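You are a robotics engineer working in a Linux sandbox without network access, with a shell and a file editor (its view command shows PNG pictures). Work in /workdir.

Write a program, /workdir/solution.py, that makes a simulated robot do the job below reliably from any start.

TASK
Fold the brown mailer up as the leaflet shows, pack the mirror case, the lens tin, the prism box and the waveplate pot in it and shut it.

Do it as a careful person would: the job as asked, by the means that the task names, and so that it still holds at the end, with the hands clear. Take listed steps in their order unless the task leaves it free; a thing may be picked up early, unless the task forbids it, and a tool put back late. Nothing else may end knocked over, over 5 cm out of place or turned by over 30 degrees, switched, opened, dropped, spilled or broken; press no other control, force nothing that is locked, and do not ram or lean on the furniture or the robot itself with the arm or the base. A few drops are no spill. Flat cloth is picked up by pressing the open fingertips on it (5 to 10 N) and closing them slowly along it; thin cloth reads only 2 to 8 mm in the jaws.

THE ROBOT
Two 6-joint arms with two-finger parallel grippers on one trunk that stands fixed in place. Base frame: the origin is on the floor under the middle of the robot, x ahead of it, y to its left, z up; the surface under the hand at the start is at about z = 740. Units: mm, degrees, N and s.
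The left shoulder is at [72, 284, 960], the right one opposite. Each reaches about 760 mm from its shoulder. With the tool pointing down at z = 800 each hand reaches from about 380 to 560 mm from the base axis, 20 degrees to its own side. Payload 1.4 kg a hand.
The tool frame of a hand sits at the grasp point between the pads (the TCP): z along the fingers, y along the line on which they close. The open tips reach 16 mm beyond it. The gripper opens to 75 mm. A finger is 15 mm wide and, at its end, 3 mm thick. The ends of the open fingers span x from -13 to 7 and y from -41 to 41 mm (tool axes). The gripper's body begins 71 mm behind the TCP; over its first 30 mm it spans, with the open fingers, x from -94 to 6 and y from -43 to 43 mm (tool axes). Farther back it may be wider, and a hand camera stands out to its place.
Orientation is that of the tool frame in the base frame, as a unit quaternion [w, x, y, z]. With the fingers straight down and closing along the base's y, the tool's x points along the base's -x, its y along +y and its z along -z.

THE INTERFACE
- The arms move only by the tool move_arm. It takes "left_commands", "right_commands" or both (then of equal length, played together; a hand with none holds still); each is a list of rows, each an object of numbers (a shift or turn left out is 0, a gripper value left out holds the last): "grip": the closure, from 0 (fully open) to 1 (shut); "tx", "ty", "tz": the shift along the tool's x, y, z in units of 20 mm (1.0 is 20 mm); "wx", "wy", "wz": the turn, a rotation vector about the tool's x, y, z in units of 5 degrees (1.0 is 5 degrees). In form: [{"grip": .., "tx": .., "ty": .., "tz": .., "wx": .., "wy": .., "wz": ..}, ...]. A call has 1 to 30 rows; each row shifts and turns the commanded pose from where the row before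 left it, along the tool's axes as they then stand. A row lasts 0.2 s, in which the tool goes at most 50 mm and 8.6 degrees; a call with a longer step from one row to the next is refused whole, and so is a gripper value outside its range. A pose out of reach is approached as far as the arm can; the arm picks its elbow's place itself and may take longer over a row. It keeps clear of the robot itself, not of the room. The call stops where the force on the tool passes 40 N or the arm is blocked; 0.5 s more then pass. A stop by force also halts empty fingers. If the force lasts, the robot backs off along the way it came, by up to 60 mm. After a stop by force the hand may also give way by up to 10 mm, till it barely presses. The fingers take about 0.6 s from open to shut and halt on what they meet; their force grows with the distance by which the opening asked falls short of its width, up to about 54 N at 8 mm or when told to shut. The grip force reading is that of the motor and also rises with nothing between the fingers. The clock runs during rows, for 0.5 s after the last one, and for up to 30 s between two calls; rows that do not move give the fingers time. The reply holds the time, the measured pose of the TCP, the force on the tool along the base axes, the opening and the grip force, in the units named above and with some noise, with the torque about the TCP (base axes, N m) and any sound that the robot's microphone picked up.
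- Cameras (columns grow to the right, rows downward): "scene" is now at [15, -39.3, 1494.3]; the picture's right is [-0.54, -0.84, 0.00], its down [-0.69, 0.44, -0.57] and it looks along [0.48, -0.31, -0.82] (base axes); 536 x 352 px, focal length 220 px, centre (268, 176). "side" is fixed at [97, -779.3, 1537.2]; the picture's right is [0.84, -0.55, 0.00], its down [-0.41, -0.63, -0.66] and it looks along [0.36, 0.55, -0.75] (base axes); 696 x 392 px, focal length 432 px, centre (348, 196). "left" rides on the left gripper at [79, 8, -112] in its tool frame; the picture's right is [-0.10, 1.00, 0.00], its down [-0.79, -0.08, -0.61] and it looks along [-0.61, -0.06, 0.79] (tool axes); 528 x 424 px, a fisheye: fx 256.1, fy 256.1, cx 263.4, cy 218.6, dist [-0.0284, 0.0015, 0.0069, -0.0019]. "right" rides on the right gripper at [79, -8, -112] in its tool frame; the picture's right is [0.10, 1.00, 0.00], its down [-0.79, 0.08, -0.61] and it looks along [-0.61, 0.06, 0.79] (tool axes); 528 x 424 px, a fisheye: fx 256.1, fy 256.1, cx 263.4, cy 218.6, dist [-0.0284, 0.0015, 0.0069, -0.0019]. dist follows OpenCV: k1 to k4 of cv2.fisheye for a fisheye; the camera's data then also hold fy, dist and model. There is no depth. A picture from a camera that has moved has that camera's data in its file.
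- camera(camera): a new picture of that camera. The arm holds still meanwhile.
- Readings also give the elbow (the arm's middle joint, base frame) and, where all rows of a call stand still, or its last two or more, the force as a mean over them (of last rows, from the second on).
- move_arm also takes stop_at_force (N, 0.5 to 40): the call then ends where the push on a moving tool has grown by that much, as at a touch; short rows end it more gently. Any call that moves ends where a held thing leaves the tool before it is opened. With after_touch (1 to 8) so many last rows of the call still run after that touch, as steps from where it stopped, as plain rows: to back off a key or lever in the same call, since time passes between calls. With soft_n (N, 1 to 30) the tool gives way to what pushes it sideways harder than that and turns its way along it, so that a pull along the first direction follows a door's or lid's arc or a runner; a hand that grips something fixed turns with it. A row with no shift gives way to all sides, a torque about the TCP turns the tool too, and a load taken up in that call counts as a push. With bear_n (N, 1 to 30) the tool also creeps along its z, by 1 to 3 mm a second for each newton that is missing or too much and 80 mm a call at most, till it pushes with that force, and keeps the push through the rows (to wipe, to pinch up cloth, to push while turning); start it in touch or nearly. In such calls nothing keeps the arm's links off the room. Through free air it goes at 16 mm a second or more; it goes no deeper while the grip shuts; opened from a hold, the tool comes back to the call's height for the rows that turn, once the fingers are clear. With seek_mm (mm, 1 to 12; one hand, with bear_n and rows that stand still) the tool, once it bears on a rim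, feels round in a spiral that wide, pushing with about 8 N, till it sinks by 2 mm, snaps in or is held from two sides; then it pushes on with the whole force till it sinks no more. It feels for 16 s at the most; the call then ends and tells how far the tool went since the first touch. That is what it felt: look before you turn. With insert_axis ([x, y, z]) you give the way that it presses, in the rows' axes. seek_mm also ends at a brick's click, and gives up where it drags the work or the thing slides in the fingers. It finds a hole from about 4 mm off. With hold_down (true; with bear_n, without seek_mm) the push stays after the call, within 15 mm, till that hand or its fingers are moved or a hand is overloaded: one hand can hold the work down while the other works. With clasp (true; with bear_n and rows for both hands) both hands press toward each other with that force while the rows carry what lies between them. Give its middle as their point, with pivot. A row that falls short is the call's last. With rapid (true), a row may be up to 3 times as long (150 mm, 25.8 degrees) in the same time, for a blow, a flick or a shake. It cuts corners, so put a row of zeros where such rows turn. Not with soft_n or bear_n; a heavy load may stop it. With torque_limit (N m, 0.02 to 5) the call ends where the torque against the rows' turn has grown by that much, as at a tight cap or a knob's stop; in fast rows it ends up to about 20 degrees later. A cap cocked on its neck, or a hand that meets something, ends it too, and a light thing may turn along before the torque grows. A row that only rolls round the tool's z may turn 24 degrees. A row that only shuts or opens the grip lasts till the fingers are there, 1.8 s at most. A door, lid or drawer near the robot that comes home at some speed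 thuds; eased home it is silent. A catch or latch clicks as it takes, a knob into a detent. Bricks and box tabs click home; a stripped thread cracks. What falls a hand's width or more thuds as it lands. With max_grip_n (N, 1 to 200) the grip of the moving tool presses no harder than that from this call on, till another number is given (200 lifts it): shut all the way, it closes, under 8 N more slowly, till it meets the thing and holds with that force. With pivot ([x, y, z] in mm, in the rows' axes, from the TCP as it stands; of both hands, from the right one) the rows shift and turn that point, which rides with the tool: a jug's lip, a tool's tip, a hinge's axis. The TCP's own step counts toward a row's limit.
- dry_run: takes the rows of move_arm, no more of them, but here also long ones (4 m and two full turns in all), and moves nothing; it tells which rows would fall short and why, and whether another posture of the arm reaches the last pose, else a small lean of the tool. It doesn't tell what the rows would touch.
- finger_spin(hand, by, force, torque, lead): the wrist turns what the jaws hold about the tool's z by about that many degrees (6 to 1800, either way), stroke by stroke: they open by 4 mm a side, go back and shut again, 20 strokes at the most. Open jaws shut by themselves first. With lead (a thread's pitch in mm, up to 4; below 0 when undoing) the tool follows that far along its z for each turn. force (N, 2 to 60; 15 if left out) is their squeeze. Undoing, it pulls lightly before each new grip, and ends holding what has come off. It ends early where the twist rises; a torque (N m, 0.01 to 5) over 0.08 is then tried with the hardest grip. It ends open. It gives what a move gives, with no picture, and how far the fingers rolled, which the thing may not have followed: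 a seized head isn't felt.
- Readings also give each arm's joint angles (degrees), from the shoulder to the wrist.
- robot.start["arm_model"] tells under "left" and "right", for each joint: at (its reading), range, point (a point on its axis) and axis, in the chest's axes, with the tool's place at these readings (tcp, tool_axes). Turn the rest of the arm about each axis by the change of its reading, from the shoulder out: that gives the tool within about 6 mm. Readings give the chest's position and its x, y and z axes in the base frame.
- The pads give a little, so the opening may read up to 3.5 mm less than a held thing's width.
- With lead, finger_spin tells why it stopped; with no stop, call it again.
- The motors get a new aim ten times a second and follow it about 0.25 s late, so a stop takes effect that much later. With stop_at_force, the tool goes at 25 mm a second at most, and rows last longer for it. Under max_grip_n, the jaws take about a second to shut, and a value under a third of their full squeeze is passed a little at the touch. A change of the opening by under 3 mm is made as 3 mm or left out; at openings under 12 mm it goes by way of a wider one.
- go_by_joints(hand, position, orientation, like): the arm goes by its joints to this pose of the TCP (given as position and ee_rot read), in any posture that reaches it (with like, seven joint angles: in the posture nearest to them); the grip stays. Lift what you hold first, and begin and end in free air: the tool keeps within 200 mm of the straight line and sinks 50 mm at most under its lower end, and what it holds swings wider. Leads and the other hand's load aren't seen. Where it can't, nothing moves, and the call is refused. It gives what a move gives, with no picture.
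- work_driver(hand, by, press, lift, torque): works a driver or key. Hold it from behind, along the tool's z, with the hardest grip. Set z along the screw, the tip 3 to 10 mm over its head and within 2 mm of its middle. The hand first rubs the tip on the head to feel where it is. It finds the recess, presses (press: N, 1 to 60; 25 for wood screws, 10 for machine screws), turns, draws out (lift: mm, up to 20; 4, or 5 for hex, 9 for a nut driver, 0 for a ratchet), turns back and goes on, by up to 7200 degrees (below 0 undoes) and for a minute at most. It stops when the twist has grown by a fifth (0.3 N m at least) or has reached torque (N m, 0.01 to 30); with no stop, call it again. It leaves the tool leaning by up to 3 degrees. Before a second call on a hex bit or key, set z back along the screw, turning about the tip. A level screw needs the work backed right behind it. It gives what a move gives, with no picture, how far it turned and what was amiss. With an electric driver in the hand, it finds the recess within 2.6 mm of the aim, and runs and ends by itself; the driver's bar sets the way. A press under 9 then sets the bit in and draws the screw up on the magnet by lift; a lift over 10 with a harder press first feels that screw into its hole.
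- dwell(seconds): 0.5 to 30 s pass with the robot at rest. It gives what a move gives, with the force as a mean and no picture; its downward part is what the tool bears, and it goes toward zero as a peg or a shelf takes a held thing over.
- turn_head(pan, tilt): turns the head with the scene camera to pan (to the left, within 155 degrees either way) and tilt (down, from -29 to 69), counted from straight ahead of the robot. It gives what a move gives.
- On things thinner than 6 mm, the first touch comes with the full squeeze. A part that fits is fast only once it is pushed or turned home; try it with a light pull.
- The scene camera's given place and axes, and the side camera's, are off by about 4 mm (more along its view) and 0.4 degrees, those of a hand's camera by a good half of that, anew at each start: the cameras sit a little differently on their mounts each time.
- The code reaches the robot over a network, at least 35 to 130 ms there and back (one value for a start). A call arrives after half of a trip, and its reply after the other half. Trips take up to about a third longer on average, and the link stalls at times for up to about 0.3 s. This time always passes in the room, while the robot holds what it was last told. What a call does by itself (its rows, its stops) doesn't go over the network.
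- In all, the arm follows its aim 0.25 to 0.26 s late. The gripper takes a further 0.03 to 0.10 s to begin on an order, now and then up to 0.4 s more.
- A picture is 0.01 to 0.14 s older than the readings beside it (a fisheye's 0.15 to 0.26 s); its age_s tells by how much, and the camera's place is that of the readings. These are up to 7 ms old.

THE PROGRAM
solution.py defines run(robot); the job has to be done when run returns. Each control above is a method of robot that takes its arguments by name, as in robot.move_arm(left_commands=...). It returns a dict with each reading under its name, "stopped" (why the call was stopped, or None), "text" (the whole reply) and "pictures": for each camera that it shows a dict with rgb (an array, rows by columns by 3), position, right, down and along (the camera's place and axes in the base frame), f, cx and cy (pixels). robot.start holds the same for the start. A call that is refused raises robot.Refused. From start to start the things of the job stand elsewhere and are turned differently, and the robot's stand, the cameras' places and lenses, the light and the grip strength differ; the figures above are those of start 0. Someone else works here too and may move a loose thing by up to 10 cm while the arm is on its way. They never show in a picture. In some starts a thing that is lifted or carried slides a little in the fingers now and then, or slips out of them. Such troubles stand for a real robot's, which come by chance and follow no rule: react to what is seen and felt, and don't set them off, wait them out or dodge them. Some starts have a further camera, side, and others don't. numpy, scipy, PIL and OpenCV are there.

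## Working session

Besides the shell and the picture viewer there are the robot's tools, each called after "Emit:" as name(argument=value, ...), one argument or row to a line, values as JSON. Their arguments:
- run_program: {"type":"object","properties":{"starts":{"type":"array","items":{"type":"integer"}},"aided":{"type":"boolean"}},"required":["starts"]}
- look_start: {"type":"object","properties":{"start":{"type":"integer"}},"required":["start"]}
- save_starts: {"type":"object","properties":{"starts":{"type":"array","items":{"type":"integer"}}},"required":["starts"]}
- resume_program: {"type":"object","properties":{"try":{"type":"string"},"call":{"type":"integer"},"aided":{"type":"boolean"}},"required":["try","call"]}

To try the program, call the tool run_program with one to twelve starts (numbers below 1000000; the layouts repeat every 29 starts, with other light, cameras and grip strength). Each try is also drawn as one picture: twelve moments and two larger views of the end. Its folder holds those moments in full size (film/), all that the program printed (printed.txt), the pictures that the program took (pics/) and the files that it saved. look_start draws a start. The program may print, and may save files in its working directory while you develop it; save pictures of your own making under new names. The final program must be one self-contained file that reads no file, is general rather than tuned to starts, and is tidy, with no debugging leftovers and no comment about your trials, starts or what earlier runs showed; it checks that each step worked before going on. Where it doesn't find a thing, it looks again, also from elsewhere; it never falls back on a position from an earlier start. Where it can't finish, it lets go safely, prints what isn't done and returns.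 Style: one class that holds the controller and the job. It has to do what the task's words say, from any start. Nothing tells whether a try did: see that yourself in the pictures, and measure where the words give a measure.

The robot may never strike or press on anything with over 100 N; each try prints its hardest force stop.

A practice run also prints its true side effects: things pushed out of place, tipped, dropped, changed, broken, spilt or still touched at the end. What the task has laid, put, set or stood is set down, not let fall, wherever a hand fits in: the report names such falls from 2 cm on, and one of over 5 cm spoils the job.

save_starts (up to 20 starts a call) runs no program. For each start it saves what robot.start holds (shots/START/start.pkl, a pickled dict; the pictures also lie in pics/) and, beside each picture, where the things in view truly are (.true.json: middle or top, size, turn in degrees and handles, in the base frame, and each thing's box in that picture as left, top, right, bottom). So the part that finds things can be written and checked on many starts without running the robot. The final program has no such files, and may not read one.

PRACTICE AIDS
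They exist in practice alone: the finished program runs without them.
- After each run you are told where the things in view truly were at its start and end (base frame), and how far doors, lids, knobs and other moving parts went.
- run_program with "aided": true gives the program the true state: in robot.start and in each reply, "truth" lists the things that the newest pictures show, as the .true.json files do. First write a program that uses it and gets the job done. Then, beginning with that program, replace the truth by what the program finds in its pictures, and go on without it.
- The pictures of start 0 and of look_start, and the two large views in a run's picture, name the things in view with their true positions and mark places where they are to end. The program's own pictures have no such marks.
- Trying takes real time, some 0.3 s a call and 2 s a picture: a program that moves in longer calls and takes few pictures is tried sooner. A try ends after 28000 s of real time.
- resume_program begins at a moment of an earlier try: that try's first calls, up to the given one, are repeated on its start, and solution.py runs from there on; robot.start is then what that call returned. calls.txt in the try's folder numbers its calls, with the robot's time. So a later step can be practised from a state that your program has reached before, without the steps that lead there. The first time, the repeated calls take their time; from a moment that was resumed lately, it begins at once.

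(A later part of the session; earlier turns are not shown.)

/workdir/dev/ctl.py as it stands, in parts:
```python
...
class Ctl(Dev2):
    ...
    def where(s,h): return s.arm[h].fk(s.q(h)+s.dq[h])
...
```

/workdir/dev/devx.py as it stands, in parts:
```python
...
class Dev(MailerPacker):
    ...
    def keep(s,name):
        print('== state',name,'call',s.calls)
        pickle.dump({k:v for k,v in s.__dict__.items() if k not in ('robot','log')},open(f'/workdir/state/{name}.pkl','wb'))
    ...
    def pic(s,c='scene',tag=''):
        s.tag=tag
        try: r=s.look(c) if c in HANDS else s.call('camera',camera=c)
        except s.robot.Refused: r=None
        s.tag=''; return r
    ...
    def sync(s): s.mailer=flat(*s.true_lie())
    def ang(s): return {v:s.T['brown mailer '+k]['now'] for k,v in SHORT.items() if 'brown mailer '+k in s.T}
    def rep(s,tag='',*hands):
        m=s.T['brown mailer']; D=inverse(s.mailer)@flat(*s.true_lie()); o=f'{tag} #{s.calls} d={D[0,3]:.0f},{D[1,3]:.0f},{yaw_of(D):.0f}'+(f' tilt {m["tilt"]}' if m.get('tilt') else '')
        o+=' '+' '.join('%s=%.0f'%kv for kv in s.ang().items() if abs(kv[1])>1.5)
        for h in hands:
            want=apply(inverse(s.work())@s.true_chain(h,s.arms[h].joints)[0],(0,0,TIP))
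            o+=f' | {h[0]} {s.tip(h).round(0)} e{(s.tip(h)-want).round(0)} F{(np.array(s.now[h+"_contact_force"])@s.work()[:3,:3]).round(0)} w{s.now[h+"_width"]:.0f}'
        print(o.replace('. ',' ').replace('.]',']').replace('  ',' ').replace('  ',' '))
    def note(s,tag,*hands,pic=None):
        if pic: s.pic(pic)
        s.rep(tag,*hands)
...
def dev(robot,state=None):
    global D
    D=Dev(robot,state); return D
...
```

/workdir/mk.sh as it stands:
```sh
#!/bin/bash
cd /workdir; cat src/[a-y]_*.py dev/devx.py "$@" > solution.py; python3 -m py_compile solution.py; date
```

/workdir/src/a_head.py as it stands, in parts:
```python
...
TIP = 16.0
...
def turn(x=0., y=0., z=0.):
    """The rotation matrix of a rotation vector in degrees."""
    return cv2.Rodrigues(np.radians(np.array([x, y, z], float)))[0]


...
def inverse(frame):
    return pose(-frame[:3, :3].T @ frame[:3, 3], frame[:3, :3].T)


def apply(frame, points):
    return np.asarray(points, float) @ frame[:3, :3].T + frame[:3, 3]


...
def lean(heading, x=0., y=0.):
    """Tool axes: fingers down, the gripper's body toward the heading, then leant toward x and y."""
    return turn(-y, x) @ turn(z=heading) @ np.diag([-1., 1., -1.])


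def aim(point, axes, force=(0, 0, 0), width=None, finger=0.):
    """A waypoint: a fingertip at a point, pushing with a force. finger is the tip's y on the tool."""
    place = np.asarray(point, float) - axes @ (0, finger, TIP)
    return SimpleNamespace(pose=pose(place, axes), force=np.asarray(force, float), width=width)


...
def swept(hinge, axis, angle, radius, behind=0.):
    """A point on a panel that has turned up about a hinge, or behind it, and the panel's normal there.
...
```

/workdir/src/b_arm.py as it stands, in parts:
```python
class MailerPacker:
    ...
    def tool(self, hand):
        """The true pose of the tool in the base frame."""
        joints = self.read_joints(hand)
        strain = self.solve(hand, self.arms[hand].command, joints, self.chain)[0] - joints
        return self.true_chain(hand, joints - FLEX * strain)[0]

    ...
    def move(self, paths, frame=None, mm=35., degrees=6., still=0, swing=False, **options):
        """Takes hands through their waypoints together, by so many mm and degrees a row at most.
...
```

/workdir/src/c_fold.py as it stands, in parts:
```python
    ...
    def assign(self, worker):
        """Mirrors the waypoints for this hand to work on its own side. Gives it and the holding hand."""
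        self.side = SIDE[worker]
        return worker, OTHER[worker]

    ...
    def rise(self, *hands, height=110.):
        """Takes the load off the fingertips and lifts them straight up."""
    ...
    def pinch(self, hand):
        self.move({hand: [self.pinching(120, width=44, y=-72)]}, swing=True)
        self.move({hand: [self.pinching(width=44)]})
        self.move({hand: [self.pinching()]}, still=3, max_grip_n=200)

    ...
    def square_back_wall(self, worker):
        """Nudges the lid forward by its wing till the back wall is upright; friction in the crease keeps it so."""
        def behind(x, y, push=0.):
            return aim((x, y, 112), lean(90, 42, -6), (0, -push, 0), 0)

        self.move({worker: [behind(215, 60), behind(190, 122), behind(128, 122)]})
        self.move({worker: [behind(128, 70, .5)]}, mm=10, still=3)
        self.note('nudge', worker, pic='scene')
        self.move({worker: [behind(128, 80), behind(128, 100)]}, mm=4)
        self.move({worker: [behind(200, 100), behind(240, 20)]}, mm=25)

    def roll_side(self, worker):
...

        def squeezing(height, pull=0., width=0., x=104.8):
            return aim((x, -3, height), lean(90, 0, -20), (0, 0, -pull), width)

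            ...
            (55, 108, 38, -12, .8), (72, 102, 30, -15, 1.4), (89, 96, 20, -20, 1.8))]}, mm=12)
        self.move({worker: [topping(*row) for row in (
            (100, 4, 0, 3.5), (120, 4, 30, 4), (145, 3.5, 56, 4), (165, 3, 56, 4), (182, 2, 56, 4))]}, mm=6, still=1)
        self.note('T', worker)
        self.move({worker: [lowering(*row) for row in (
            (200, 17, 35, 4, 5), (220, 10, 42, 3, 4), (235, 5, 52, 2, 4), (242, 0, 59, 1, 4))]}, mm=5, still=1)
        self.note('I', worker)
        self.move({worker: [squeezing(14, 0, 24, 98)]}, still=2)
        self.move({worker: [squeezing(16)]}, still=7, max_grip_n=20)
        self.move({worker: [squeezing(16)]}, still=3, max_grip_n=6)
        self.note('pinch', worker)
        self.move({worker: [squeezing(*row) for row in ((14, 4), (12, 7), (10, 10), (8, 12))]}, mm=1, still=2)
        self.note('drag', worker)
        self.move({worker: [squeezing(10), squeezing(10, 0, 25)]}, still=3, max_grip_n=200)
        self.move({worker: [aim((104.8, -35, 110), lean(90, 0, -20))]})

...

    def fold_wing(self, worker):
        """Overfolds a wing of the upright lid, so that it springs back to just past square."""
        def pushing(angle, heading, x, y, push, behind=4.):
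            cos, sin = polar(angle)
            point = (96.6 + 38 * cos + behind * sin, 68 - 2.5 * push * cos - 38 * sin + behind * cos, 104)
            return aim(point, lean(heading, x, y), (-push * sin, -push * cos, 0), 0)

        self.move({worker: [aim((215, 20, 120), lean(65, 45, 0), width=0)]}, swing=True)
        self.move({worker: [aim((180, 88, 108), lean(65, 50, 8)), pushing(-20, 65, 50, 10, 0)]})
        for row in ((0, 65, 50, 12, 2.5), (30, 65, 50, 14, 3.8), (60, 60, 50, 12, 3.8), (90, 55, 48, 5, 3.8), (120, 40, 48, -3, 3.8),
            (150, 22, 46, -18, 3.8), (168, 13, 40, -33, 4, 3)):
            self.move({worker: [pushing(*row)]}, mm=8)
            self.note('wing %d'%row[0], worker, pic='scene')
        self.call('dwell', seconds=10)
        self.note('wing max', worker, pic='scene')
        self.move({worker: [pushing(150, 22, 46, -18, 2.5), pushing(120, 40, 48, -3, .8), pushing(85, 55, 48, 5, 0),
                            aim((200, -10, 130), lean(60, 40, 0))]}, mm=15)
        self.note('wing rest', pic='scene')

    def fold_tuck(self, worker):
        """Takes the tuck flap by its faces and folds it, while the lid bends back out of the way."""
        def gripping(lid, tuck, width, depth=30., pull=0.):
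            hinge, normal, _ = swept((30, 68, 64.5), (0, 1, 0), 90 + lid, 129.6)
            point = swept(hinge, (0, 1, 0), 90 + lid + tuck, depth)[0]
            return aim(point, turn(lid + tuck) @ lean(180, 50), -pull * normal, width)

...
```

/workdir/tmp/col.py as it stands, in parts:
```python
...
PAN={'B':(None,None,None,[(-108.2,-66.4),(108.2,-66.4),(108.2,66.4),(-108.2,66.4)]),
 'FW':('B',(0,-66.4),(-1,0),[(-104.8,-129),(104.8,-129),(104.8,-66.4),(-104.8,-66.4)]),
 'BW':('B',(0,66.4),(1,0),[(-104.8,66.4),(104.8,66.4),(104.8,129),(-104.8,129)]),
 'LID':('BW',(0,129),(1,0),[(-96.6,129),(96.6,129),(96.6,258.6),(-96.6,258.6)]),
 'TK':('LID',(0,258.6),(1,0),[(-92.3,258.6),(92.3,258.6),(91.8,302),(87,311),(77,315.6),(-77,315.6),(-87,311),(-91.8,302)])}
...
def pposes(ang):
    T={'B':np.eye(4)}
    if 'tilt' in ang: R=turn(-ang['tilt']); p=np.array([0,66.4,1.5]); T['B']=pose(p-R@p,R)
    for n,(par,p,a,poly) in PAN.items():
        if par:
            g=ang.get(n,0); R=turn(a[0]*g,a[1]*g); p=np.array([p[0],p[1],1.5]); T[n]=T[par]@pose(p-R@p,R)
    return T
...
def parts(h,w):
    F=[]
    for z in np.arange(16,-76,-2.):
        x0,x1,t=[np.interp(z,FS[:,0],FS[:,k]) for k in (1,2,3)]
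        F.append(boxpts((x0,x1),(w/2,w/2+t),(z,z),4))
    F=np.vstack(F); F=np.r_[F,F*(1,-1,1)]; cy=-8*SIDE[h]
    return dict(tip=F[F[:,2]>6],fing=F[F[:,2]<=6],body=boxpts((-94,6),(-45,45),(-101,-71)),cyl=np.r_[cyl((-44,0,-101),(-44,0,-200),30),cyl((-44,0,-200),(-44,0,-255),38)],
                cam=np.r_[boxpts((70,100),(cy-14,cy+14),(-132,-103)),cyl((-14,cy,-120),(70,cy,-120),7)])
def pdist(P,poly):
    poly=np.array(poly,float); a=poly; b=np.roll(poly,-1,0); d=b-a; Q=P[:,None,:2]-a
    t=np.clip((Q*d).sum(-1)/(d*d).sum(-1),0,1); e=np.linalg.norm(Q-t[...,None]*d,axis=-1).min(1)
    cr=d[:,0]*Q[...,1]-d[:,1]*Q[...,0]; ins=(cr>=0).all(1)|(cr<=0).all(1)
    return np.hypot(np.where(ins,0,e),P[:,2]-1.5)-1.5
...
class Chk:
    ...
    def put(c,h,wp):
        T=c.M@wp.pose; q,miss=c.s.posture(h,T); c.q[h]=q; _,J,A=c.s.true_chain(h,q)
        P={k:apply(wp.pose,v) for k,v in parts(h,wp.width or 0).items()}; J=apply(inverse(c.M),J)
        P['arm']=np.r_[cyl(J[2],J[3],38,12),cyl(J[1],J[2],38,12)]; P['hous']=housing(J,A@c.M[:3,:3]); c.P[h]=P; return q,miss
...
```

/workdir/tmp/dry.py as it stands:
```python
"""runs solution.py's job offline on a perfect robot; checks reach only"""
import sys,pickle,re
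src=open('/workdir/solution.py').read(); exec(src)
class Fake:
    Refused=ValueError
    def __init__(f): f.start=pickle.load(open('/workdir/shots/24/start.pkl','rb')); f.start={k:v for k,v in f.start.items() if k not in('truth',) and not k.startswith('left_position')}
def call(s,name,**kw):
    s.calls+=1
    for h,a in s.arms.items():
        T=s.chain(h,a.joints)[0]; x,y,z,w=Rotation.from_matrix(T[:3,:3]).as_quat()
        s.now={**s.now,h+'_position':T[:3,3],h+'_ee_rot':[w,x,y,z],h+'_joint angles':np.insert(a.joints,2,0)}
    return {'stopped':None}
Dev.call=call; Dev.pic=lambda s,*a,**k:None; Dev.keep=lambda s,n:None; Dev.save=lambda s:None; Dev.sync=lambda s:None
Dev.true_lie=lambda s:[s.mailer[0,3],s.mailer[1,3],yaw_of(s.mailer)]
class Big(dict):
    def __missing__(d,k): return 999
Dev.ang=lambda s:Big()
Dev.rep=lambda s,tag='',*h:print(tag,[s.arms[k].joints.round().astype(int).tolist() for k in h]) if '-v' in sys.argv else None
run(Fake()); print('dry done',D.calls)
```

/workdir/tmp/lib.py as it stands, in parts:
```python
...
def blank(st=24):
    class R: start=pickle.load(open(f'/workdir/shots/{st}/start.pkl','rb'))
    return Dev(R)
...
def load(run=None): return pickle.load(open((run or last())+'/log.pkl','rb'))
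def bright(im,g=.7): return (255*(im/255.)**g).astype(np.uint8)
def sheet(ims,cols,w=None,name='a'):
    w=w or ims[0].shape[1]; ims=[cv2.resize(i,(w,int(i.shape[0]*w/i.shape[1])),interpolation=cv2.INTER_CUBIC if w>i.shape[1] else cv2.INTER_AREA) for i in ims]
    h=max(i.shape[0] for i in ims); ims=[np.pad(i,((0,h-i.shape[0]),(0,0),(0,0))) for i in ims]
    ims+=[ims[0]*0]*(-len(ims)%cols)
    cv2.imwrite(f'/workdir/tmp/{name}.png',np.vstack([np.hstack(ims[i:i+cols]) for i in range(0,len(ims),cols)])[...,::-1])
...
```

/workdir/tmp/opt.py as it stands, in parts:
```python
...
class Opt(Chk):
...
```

```bash
cd /workdir; python3 - <<'E'
p='src/c_fold.py'; s=open(p).read()
s=s.replace("hinge, normal, _ = swept((30, 68, 64.5)","hinge, normal, _ = swept((20, 68, 64.5)").replace("depth=30., pull=0.","depth=33., pull=0.").replace("lean(180, 50), -pull","lean(180, 45), -pull")
s=s.replace('''    def fold_wing(self''','''    def hold_wall(self, holder):
        """Pins the mailer by the top of a side wall, clear of the lid's way."""
        def pressing(height, force=0.):
            return aim((-105.5, -25, height), lean(90, -30, -5), (0, 0, -force), 0)

        self.move({holder: [aim((-150, -40, 130), lean(90, -30, -5), width=0)]}, swing=True)
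        self.move({holder: [pressing(85)]})
        self.move({holder: [pressing(68), pressing(68, 20)]}, mm=5)

    def fold_wing(self''')
s=s.replace('''        self.move({worker: [squeezing(16)]}, still=7, max_grip_n=20)
        self.move({worker: [squeezing(16)]}, still=3, max_grip_n=6)
''','''        self.move({worker: [squeezing(17, 0, 8)]}, still=6)
''').replace("squeezing(*row) for row in ((14, 4), (12, 7), (10, 10), (8, 12))","squeezing(*row) for row in ((14, 5), (12, 9), (10, 13), (8, 17))").replace("squeezing(10, 0, 25)]}, still=3, max_grip_n=200)","squeezing(10, 0, 25)]}, still=3)").replace("def squeezing(height, pull=0., width=0., x=104.8)","def squeezing(height, pull=0., width=None, x=104.8)").replace("still=3, max_grip_n=200)","still=3)")
s+='''
    def shut_lid(self, worker, lid, tuck):
        """Draws the lid down by its tuck flap, with a fingertip that keeps the flap folded till it is inside."""
        def drawing(lid, tuck, out, tilt, push=0., pull=0., behind=1.5):
            hinge = swept((10, 68, 64.5), (0, 1, 0), 90 + lid, 129.6)[0]
            point, normal, along = swept(hinge, (0, 1, 0), 90 + lid + tuck, 35, behind)
            return aim(point, turn(tilt) @ lean(180, out), push * normal + pull * along, 75, 38)

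        self.move({worker: [aim((200, 0, 260), lean(130, 40, 0), width=75)]}, swing=True)
        self.move({worker: [drawing(lid, tuck, 55, 5, behind=40), drawing(lid, tuck, 55, 5, behind=12)]})
        for row in ((lid + 2, tuck + 5, 55, 5, .6), (0, 75, 45, 0, 1.8, .3), (20, 85, 35, 0, 3, .6), (40, 98, 28, -5, 4.5, 1.3),
                    (55, 108, 25, -3, 5.5, 2), (62, 108, 25, 2, 5.5, 2), (72, 105, 25, 11, 5, 1.8)):
            self.move({worker: [drawing(*row)]}, mm=8, degrees=4)
            self.note('shut %d' % row[0], worker, pic='scene')
        self.move({worker: [drawing(72, 103, 25, 11, behind=5), aim((10, -35, 150), turn(11) @ lean(180, 25))]}, mm=10)
        self.note('entered', worker, pic='scene')
        self.move({worker: [aim((10, -40, 140), lean(120, 10, -5), width=0)]}, still=2)
        self.move({worker: [aim((10, -45, 72), lean(120, 10, -5), (0, 0, -4)), aim((10, -45, 67), lean(120, 10, -5), (0, 0, -8))]}, mm=8, still=2)
        self.note('pressed', worker, pic='scene')
        self.rise(worker, height=140)
        self.note('shut', worker, pic='scene')
'''
open(p,'w').write(s)
E
cat > dev/e30.py <<'E'
def job(robot):
    s=dev(robot,'b24e'); s.sync(); h,o=s.assign('left'); s.rise(o,height=130); s.hold_wall(o); s.rep('wall',o)
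    s.fold_tuck(h); s.pic('side'); s.keep('b24f'); s.sync(); a=s.ang()
    if a['TK']<40: return
    s.shut_lid(h,min(a['LID'],-5),min(a['TK'],70)); s.rise(o,height=130); s.call('dwell',seconds=20); s.pic(); s.pic('side'); s.rep('end')
E
./mk.sh dev/e30.py; python3 tmp/dry.py
```

```text
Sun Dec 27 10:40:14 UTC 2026
dry done 252
```

Emit:
resume_program(
  try="049_start24",
  call=226,
  aided=true,
)

```text
start 24: the program ran to its end; ended at 593 s after 42 calls; force stops 0; side effects: wj mailer flap is still touched; picture: runs/050_start24/film.png
truly, at the start (base frame, mm): brown mailer middle [378.0, -29.0, 741.0], turned -79.0 degrees; mirror case middle [577.0, 299.0, 749.0], turned -42.0 degrees; brown mailer inside top [382.0, -28.0, 743.0], turned -79.0 degrees; lens tin middle [486.0, 336.0, 749.0], turned 67.0 degrees; prism box middle [292.0, -280.0, 749.0], turned 128.0 degrees; waveplate pot middle [483.0, -475.0, 749.0], turned -160.0 degrees; brown mailer left outer wall middle [351.0, 108.0, 741.0], turned to 0.0 degrees (shut 90.0, open 0.0); brown mailer left wall top middle [345.0, 143.0, 741.0], turned to 0.0 degrees (shut 90.0, open 0.0); brown mailer right front ear middle [308.0, -180.0, 741.0], turned to -0.0 degrees (shut 90.0, open 0.0); brown mailer left front ear middle [257.0, 85.0, 741.0], turned to -0.0 degrees (shut 90.0, open 0.0); brown mailer left inner wall middle [338.0, 176.0, 741.0], turned to 0.0 degrees (shut 90.0, open 0.0); brown mailer front wall middle [282.0, -48.0, 741.0], turned to 0.0 degrees (shut 90.0, open 0.0); brown mailer right outer wall middle [404.0, -167.0, 741.0], turned to 0.0 degrees (shut 90.0, open 0.0); brown mailer right wall top middle [411.0, -201.0, 741.0], turned to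 0.0 degrees (shut 90.0, open 0.0); brown mailer left back ear middle [447.0, 122.0, 741.0], turned to 0.0 degrees (shut 90.0, open 0.0); brown mailer right inner wall middle [417.0, -235.0, 741.0], turned to 0.0 degrees (shut 90.0, open 0.0)
truly, at the end (base frame, mm): brown mailer middle [394.0, -7.0, 741.0], turned -98.0 degrees; mirror case middle [577.0, 299.0, 749.0], turned -42.0 degrees; brown mailer inside top [398.0, -7.0, 743.0], turned -98.0 degrees; lens tin middle [486.0, 336.0, 749.0], turned 67.0 degrees; prism box middle [292.0, -280.0, 749.0], turned 128.0 degrees; waveplate pot middle [483.0, -475.0, 749.0], turned -160.0 degrees; brown mailer tuck flap middle [331.0, 2.0, 874.0], turned to 55.7 degrees (shut 90.0, open 0.0); brown mailer right lid wing middle [380.0, -97.0, 827.0], turned to 102.8 degrees (shut 90.0, open 0.0); brown mailer right wall top middle [380.0, -111.0, 805.0], turned to 81.1 degrees (shut 90.0, open 0.0); brown mailer lid middle [408.0, -9.0, 844.0], turned to 51.8 degrees (shut 90.0, open 0.0); brown mailer right inner wall middle [380.0, -107.0, 775.0], turned to 98.2 degrees (shut 90.0, open 0.0); brown mailer right outer wall middle [379.0, -114.0, 773.0], turned to 89.6 degrees (shut 90.0, open 0.0); brown mailer front wall middle [329.0, 3.0, 773.0], turned to 90.6 degrees (shut 90.0, open 0.0); brown mailer left lid wing middle [406.0, 84.0, 827.0], turned to 102.9 degrees (shut 90.0, open 0.0); brown mailer right back ear middle [415.0, -116.0, 771.0], turned to 89.6 degrees (shut 90.0, open 0.0); brown mailer left wall top middle [409.0, 97.0, 805.0], turned to 82.7 degrees (shut 90.0, open 0.0)
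truly, parts that move: brown mailer left outer wall turns from 90 (shut) to 0 (open) degrees: 0 at the start, 0 to 89.6 on the way, 89.6 at the end; brown mailer left wall top turns from 90 (shut) to 0 (open) degrees: 0 at the start, 0 to 82.7 on the way, 82.7 at the end; brown mailer right front ear turns from 90 (shut) to 0 (open) degrees: -0 at the start, -0 to 90.5 on the way, 89.6 at the end; brown mailer left front ear turns from 90 (shut) to 0 (open) degrees: -0 at the start, -0 to -0 on the way, -0 at the end; brown mailer left inner wall turns from 90 (shut) to 0 (open) degrees: 0 at the start, 0 to 97.2 on the way, 96.7 at the end; brown mailer front wall turns from 90 (shut) to 0 (open) degrees: 0 at the start, 0 to 90.7 on the way, 90.6 at the end; brown mailer right outer wall turns from 90 (shut) to 0 (open) degrees: 0 at the start, 0 to 90.4 on the way, 89.6 at the end; brown mailer right wall top turns from 90 (shut) to 0 (open) degrees: 0 at the start, 0 to 98.2 on the way, 81.1 at the end
wall #230 d=0,0,0 FW=90 BW=89 LFE=90 RFE=90 LBE=90 RBE=90 LO=90 LT=83 LI=97 RO=90 RT=80 RI=99 LW=103 RW=103 | r [-104 -25 72] e[ 2 -0 4] F[-0 1 22] w0
tuck grip #234 d=0,0,0 FW=90 BW=89 LFE=90 RFE=90 LBE=90 RBE=90 LO=90 LT=83 LI=97 RO=90 RT=80 RI=99 LW=103 RW=103 | l [ 19 67 222] e[-1 -1 -5] F[-0 2 1] w2
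tuck max #236 d=0,0,0 FW=90 BW=89 LID=-35 TK=107 LFE=90 RFE=90 LBE=90 RBE=90 LO=90 LT=83 LI=97 RO=90 RT=80 RI=99 LW=103 RW=103 | l [ 21 132 173] e[1 2 3] F[ 1 -1 5] w2
tuck rest #240 d=0,0,0 FW=90 BW=89 LID=-15 TK=55 LFE=90 RFE=90 LBE=90 RBE=90 LO=90 LT=83 LI=97 RO=90 RT=81 RI=99 LW=103 RW=103
== state b24f call 241
shut -13 #245 d=0,0,0 FW=90 BW=89 LID=-11 TK=57 LFE=90 RFE=90 LBE=90 RBE=90 LO=90 LT=83 LI=97 RO=90 RT=81 RI=99 LW=103 RW=103 | l [ 9 112 219] e[-1 1 1] F[-1 2 1] w75
shut 0 #247 d=0,0,0 FW=90 BW=89 LID=7 TK=68 LFE=90 RFE=90 LBE=90 RBE=90 LO=90 LT=83 LI=97 RO=90 RT=81 RI=99 LW=103 RW=103 | l [ 7 67 203] e[-3 -5 -2] F[-0 3 3] w75
shut 20 #249 d=0,0,0 FW=90 BW=89 LID=31 TK=68 LFE=90 RFE=90 LBE=90 RBE=90 LO=90 LT=83 LI=97 RO=90 RT=81 RI=99 LW=103 RW=103 | l [ 9 22 177] e[-1 -6 -2] F[-0 1 3] w75
shut 40 #251 d=0,0,0 FW=90 BW=89 LID=55 TK=69 LFE=90 RFE=90 LBE=90 RBE=90 LO=90 LT=83 LI=97 RO=90 RT=81 RI=99 LW=103 RW=103 | l [ 9 -15 130] e[ -1 -13 -6] F[ 0 -4 4] w75
shut 55 #253 d=0,1,-1 FW=90 BW=89 LID=71 TK=74 LFE=90 RFE=90 LBE=90 RBE=90 LO=90 LT=83 LI=97 RO=90 RT=81 RI=99 LW=103 RW=103 | l [ 10 -26 99] e[ -0 -14 -5] F[-0 -5 3] w75
shut 62 #255 d=7,16,-9 FW=90 BW=89 LID=78 TK=71 LFE=90 RFE=90 LBE=90 RBE=90 LO=90 LT=83 LI=97 RO=90 RT=81 RI=98 LW=103 RW=103 | l [ 13 -12 88] e[ 3 4 -5] F[-1 -2 2] w75
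shut 72 #257 d=7,16,-9 FW=90 BW=89 LID=84 TK=69 LFE=90 RFE=90 LBE=90 RBE=90 LO=90 LT=83 LI=97 RO=90 RT=81 RI=98 LW=103 RW=103 | l [ 13 -15 77] e[3 6 1] F[ 0 -1 1] w75
entered #259 d=7,16,-9 FW=90 BW=89 LID=47 TK=56 LFE=90 RFE=90 LBE=90 RBE=90 LO=90 LT=83 LI=97 RO=90 RT=81 RI=98 LW=103 RW=103 | l [ 12 -38 145] e[ 2 -3 -5] F[ 0 -0 -1] w75
pressed #262 d=7,16,-9 FW=91 BW=89 LID=86 TK=55 LFE=90 RFE=90 LBE=90 RBE=90 LO=90 LT=83 LI=97 RO=90 RT=81 RI=98 LW=103 RW=103 | l [ 27 -71 48] e[ 17 -26 -19] F[ 1 -1 1] w0
shut #264 d=7,16,-9 FW=91 BW=89 LID=52 TK=56 LFE=90 RFE=90 LBE=90 RBE=90 LO=90 LT=83 LI=97 RO=90 RT=81 RI=98 LW=103 RW=103 | l [ 12 -48 136] e[ 2 -3 -4] F[-1 -1 -1] w0
end #268 d=7,16,-9 FW=91 BW=89 LID=52 TK=56 LFE=90 RFE=90 LBE=90 RBE=90 LO=90 LT=83 LI=97 RO=90 RT=81 RI=98 LW=103 RW=103
```

```bash
cd /workdir; cat > tmp/t.py <<'E'
exec(open('/workdir/tmp/col.py').read())
L=load(); s=blank(24); ims=[]
for e in L:
    if e['name']=='camera' and 244<=e['call']<=257:
        s.now=e['now']; s.T=e['T']; h='left'; s.arms[h].errors=e['errors'][h]; s.arms[h].command=e['cmd'][h]; s.sync()
        A=s.ang(); T=inverse(s.mailer)@s.tool(h); Pp=pposes(A); P=parts(h,75); F=apply(T,np.r_[P['tip'],P['fing']]); Q=np.r_[P['tip'],P['fing']]
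        o=f"{e['call']} L{A['LID']} t{A['TK']} BW{A['BW']}"
        for n in ('TK','LID'):
            q=apply(inverse(Pp[n]),F); d=pdist(q,PAN[n][3]); i=d.argmin(); j=np.where(d<3)[0]; j=j[q[j,2].argmax()] if len(j) else i
            o+=f' | {n} d{d[i]:.1f} deepest tool{Q[j]} r{q[j,1]-258.6:.0f} z{q[j,2]:.1f}'
        print(o, np.array(e['now']['left_contact_force']))
        p=e['reply']['pictures']['scene']; ims.append(bright(p['rgb'][40:220,160:360],.6))
sheet(ims,4,400)
E
python3 tmp/t.py
```

```text
245 L-11.1 t57.3 BW89.2 | TK d-1.5 deepest tool[  7. -40.  16.] r29 z2.8 | LID d25.7 deepest tool[  7.  -37.5  16. ] r15 z24.0 [ 2.3 -0.7  1.3]
247 L7.0 t67.6 BW89.2 | TK d-1.4 deepest tool[  7. -40.  16.] r27 z3.4 | LID d22.8 deepest tool[  7.  -37.5  16. ] r8 z24.4 [ 3.5 -0.3  2.7]
249 L30.6 t67.6 BW89.2 | TK d-1.4 deepest tool[  7.  -37.5  16. ] r19 z1.8 | LID d17.1 deepest tool[  3.  -37.5  16. ] r9 z17.8 [ 0.9 -0.1  3.1]
251 L54.6 t68.8 BW89.2 | TK d-0.5 deepest tool[  7.  -37.5  16. ] r18 z0.5 | LID d12.8 deepest tool[ -8.2 -37.5  12. ] r13 z8.5 [-4.4  0.1  4.1]
253 L70.9 t73.7 BW89.2 | TK d1.5 deepest tool[  7.  -37.5  16. ] r13 z-1.5 | LID d4.9 deepest tool[ 7.  37.5 16. ] r-66 z-4.9 [-4.8 -0.1  3. ]
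255 L77.8 t71.3 BW89.2 | TK d1.2 deepest tool[  7.  -37.5  16. ] r14 z-1.2 | LID d6.3 deepest tool[ -8.2 -37.5  12. ] r8 z3.5 [-2.2 -0.9  2.4]
257 L84.2 t68.9 BW89.2 | TK d0.8 deepest tool[  7.  -37.5  16. ] r15 z-0.8 | LID d7.8 deepest tool[ -8.2 -37.5  12. ] r9 z5.0 [-1.5  0.   1.5]
```

View /workdir/tmp/a.png

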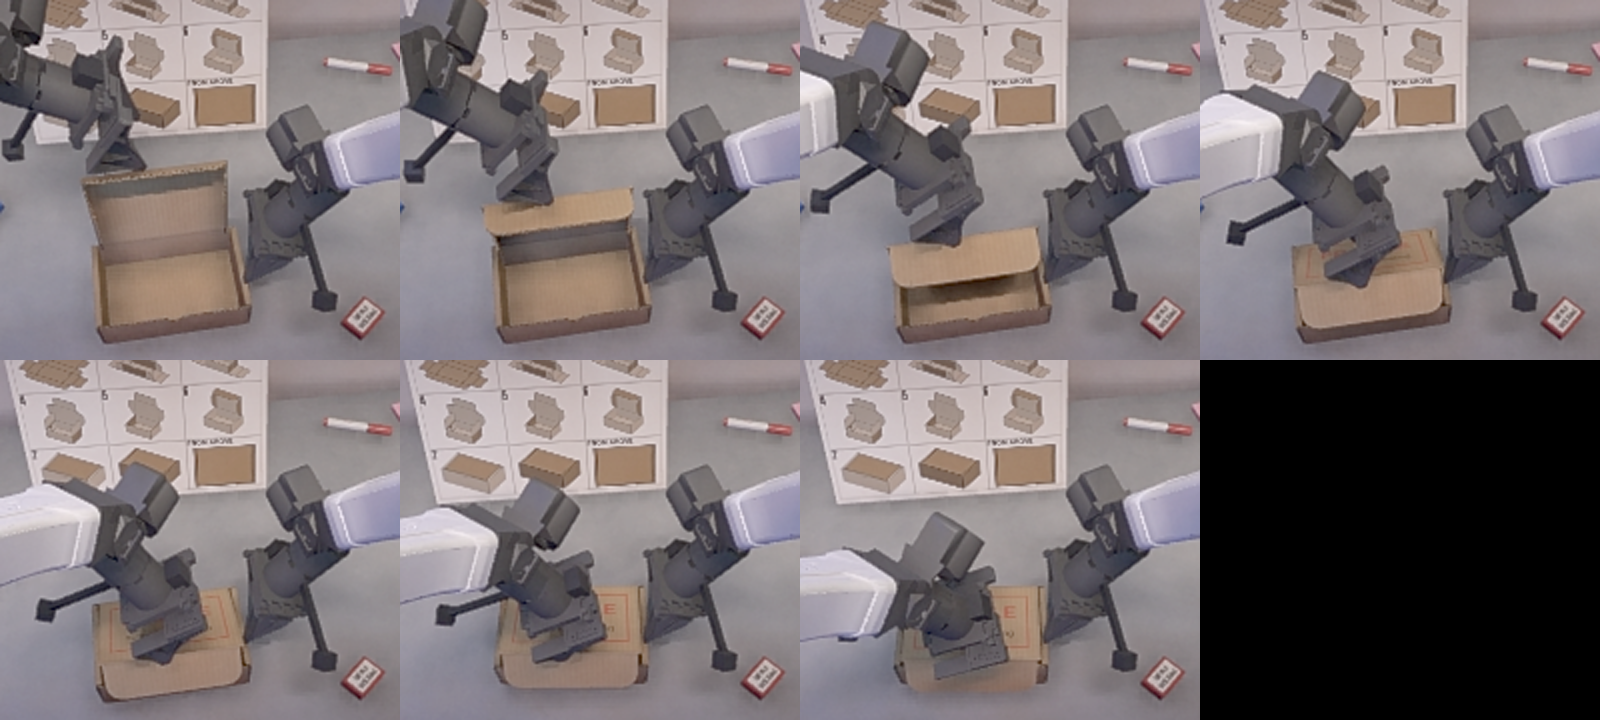

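```bash
cd /workdir
cat > tmp/t.py <<'E'
exec(open('/workdir/tmp/opt.py').read())
c=Opt(385,0,-90)
A=dict(FW=88,BW=88,LFE=90,RFE=90,LBE=90,RBE=90,LO=90,LT=85,LI=95,RO=90,RT=85,RI=95,LW=98,RW=98)
hold=aim((-105.5,-25,66.5),lean(90,-30,-5),width=0); c.put('left',hold)
X=15
def hook(L,a,out,tilt):
    p=swept((X,68,64.5),(0,1,0),90+L,129.6-a,1.5)[0]
    if L<0: p[1]=68+129.6*np.sin(np.radians(-L))+1.5
    R=turn(tilt)@lean(180,out); return aim(p-7*R[:,0],R,width=75,finger=-37.5)
def V(L,t,r,out):
    C,n,u=swept((X,68,64.5),(0,1,0),90+L,129.6); f=swept(C,(0,1,0),90+L+t,min(r,57),1.5)[0]; dd=max(0,r-57)
    d=f-(C-1.5*n); a=-d@u+np.sqrt((d@u)**2-d@d+75**2+dd**2); b=C-1.5*n-a*u
    tilt=np.degrees(np.arctan2(b[2]-f[2],b[1]-f[1])+np.arctan2(dd,75)); R=turn(tilt)@lean(180,out)
    return aim(b-7*R[:,0],R,width=75,finger=-37.5),tilt,a
for L,a,out,tilt in ((-28,15,45,0),(-15,15,42,0),(0,17,38,0),(20,20,32,0),(33,20,28,0)):
    c(f'hook {L}',dict(A,LID=L,TK=56),right=hook(L,a,out,tilt))
for L,t,r in ((35,65,69),(38,85,69),(42,100,67),(45,108,62),(55,108,50),(63,108,42),(73,105,35)):
    wp,tilt,a=V(L,t,r,25); c(f'V {L} {t} tilt{tilt:.0f} a{a:.0f}',dict(A,LID=L,TK=t),right=wp)
E
python3 tmp/t.py
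```

```text
hook -28 | r q[ 25 38 73 46 50 -57] tip-LID:-1 tip-TK:-1 fing-LID:-1 fing-TK:-1 body-TK:-1
hook -15 | r q[ 27 32 78 47 53 -55] tip-LID:-1 tip-TK:-1 fing-LID:-0 fing-TK:-1 body-TK:6
hook 0 | r q[ 31 27 84 46 58 -53] tip-LID:-1 tip-TK:-0 fing-LID:-1 fing-TK:-1
hook 20 | r q[ 36 22 91 46 65 -49] tip-LID:-1 fing-LID:-1 fing-TK:2
hook 33 | r q[ 39 21 95 45 69 -47] tip-LID:-1 fing-LID:0
V 35 65 tilt-2 a29 | r q[ 40 25 90 49 70 -47] tip-LID:-1 fing-LID:1 fing-TK:3
V 38 85 tilt7 a42 | r q[ 42 21 102 34 76 -47] tip-LID:-1 fing-LID:1 fing-TK:3
V 42 100 tilt10 a57 | r q[ 42 21 106 28 78 -47] tip-LID:-1 fing-LID:2 fing-TK:3
V 45 108 tilt7 a66 | r q[ 41 24 103 30 76 -47] tip-LID:-1 fing-LID:3 fing-TK:3
V 55 108 tilt6 a70 | r q[ 41 25 104 29 75 -47] tip-LID:-1 tip-TK:0
V 63 108 tilt7 a74 | r q[ 42 25 106 26 76 -47] tip-LID:-1 tip-TK:1
V 73 105 tilt11 a74 | r q[ 44 23 113 18 80 -46] tip-LID:-1 tip-TK:0 fing-TK:3 | hands 77
```

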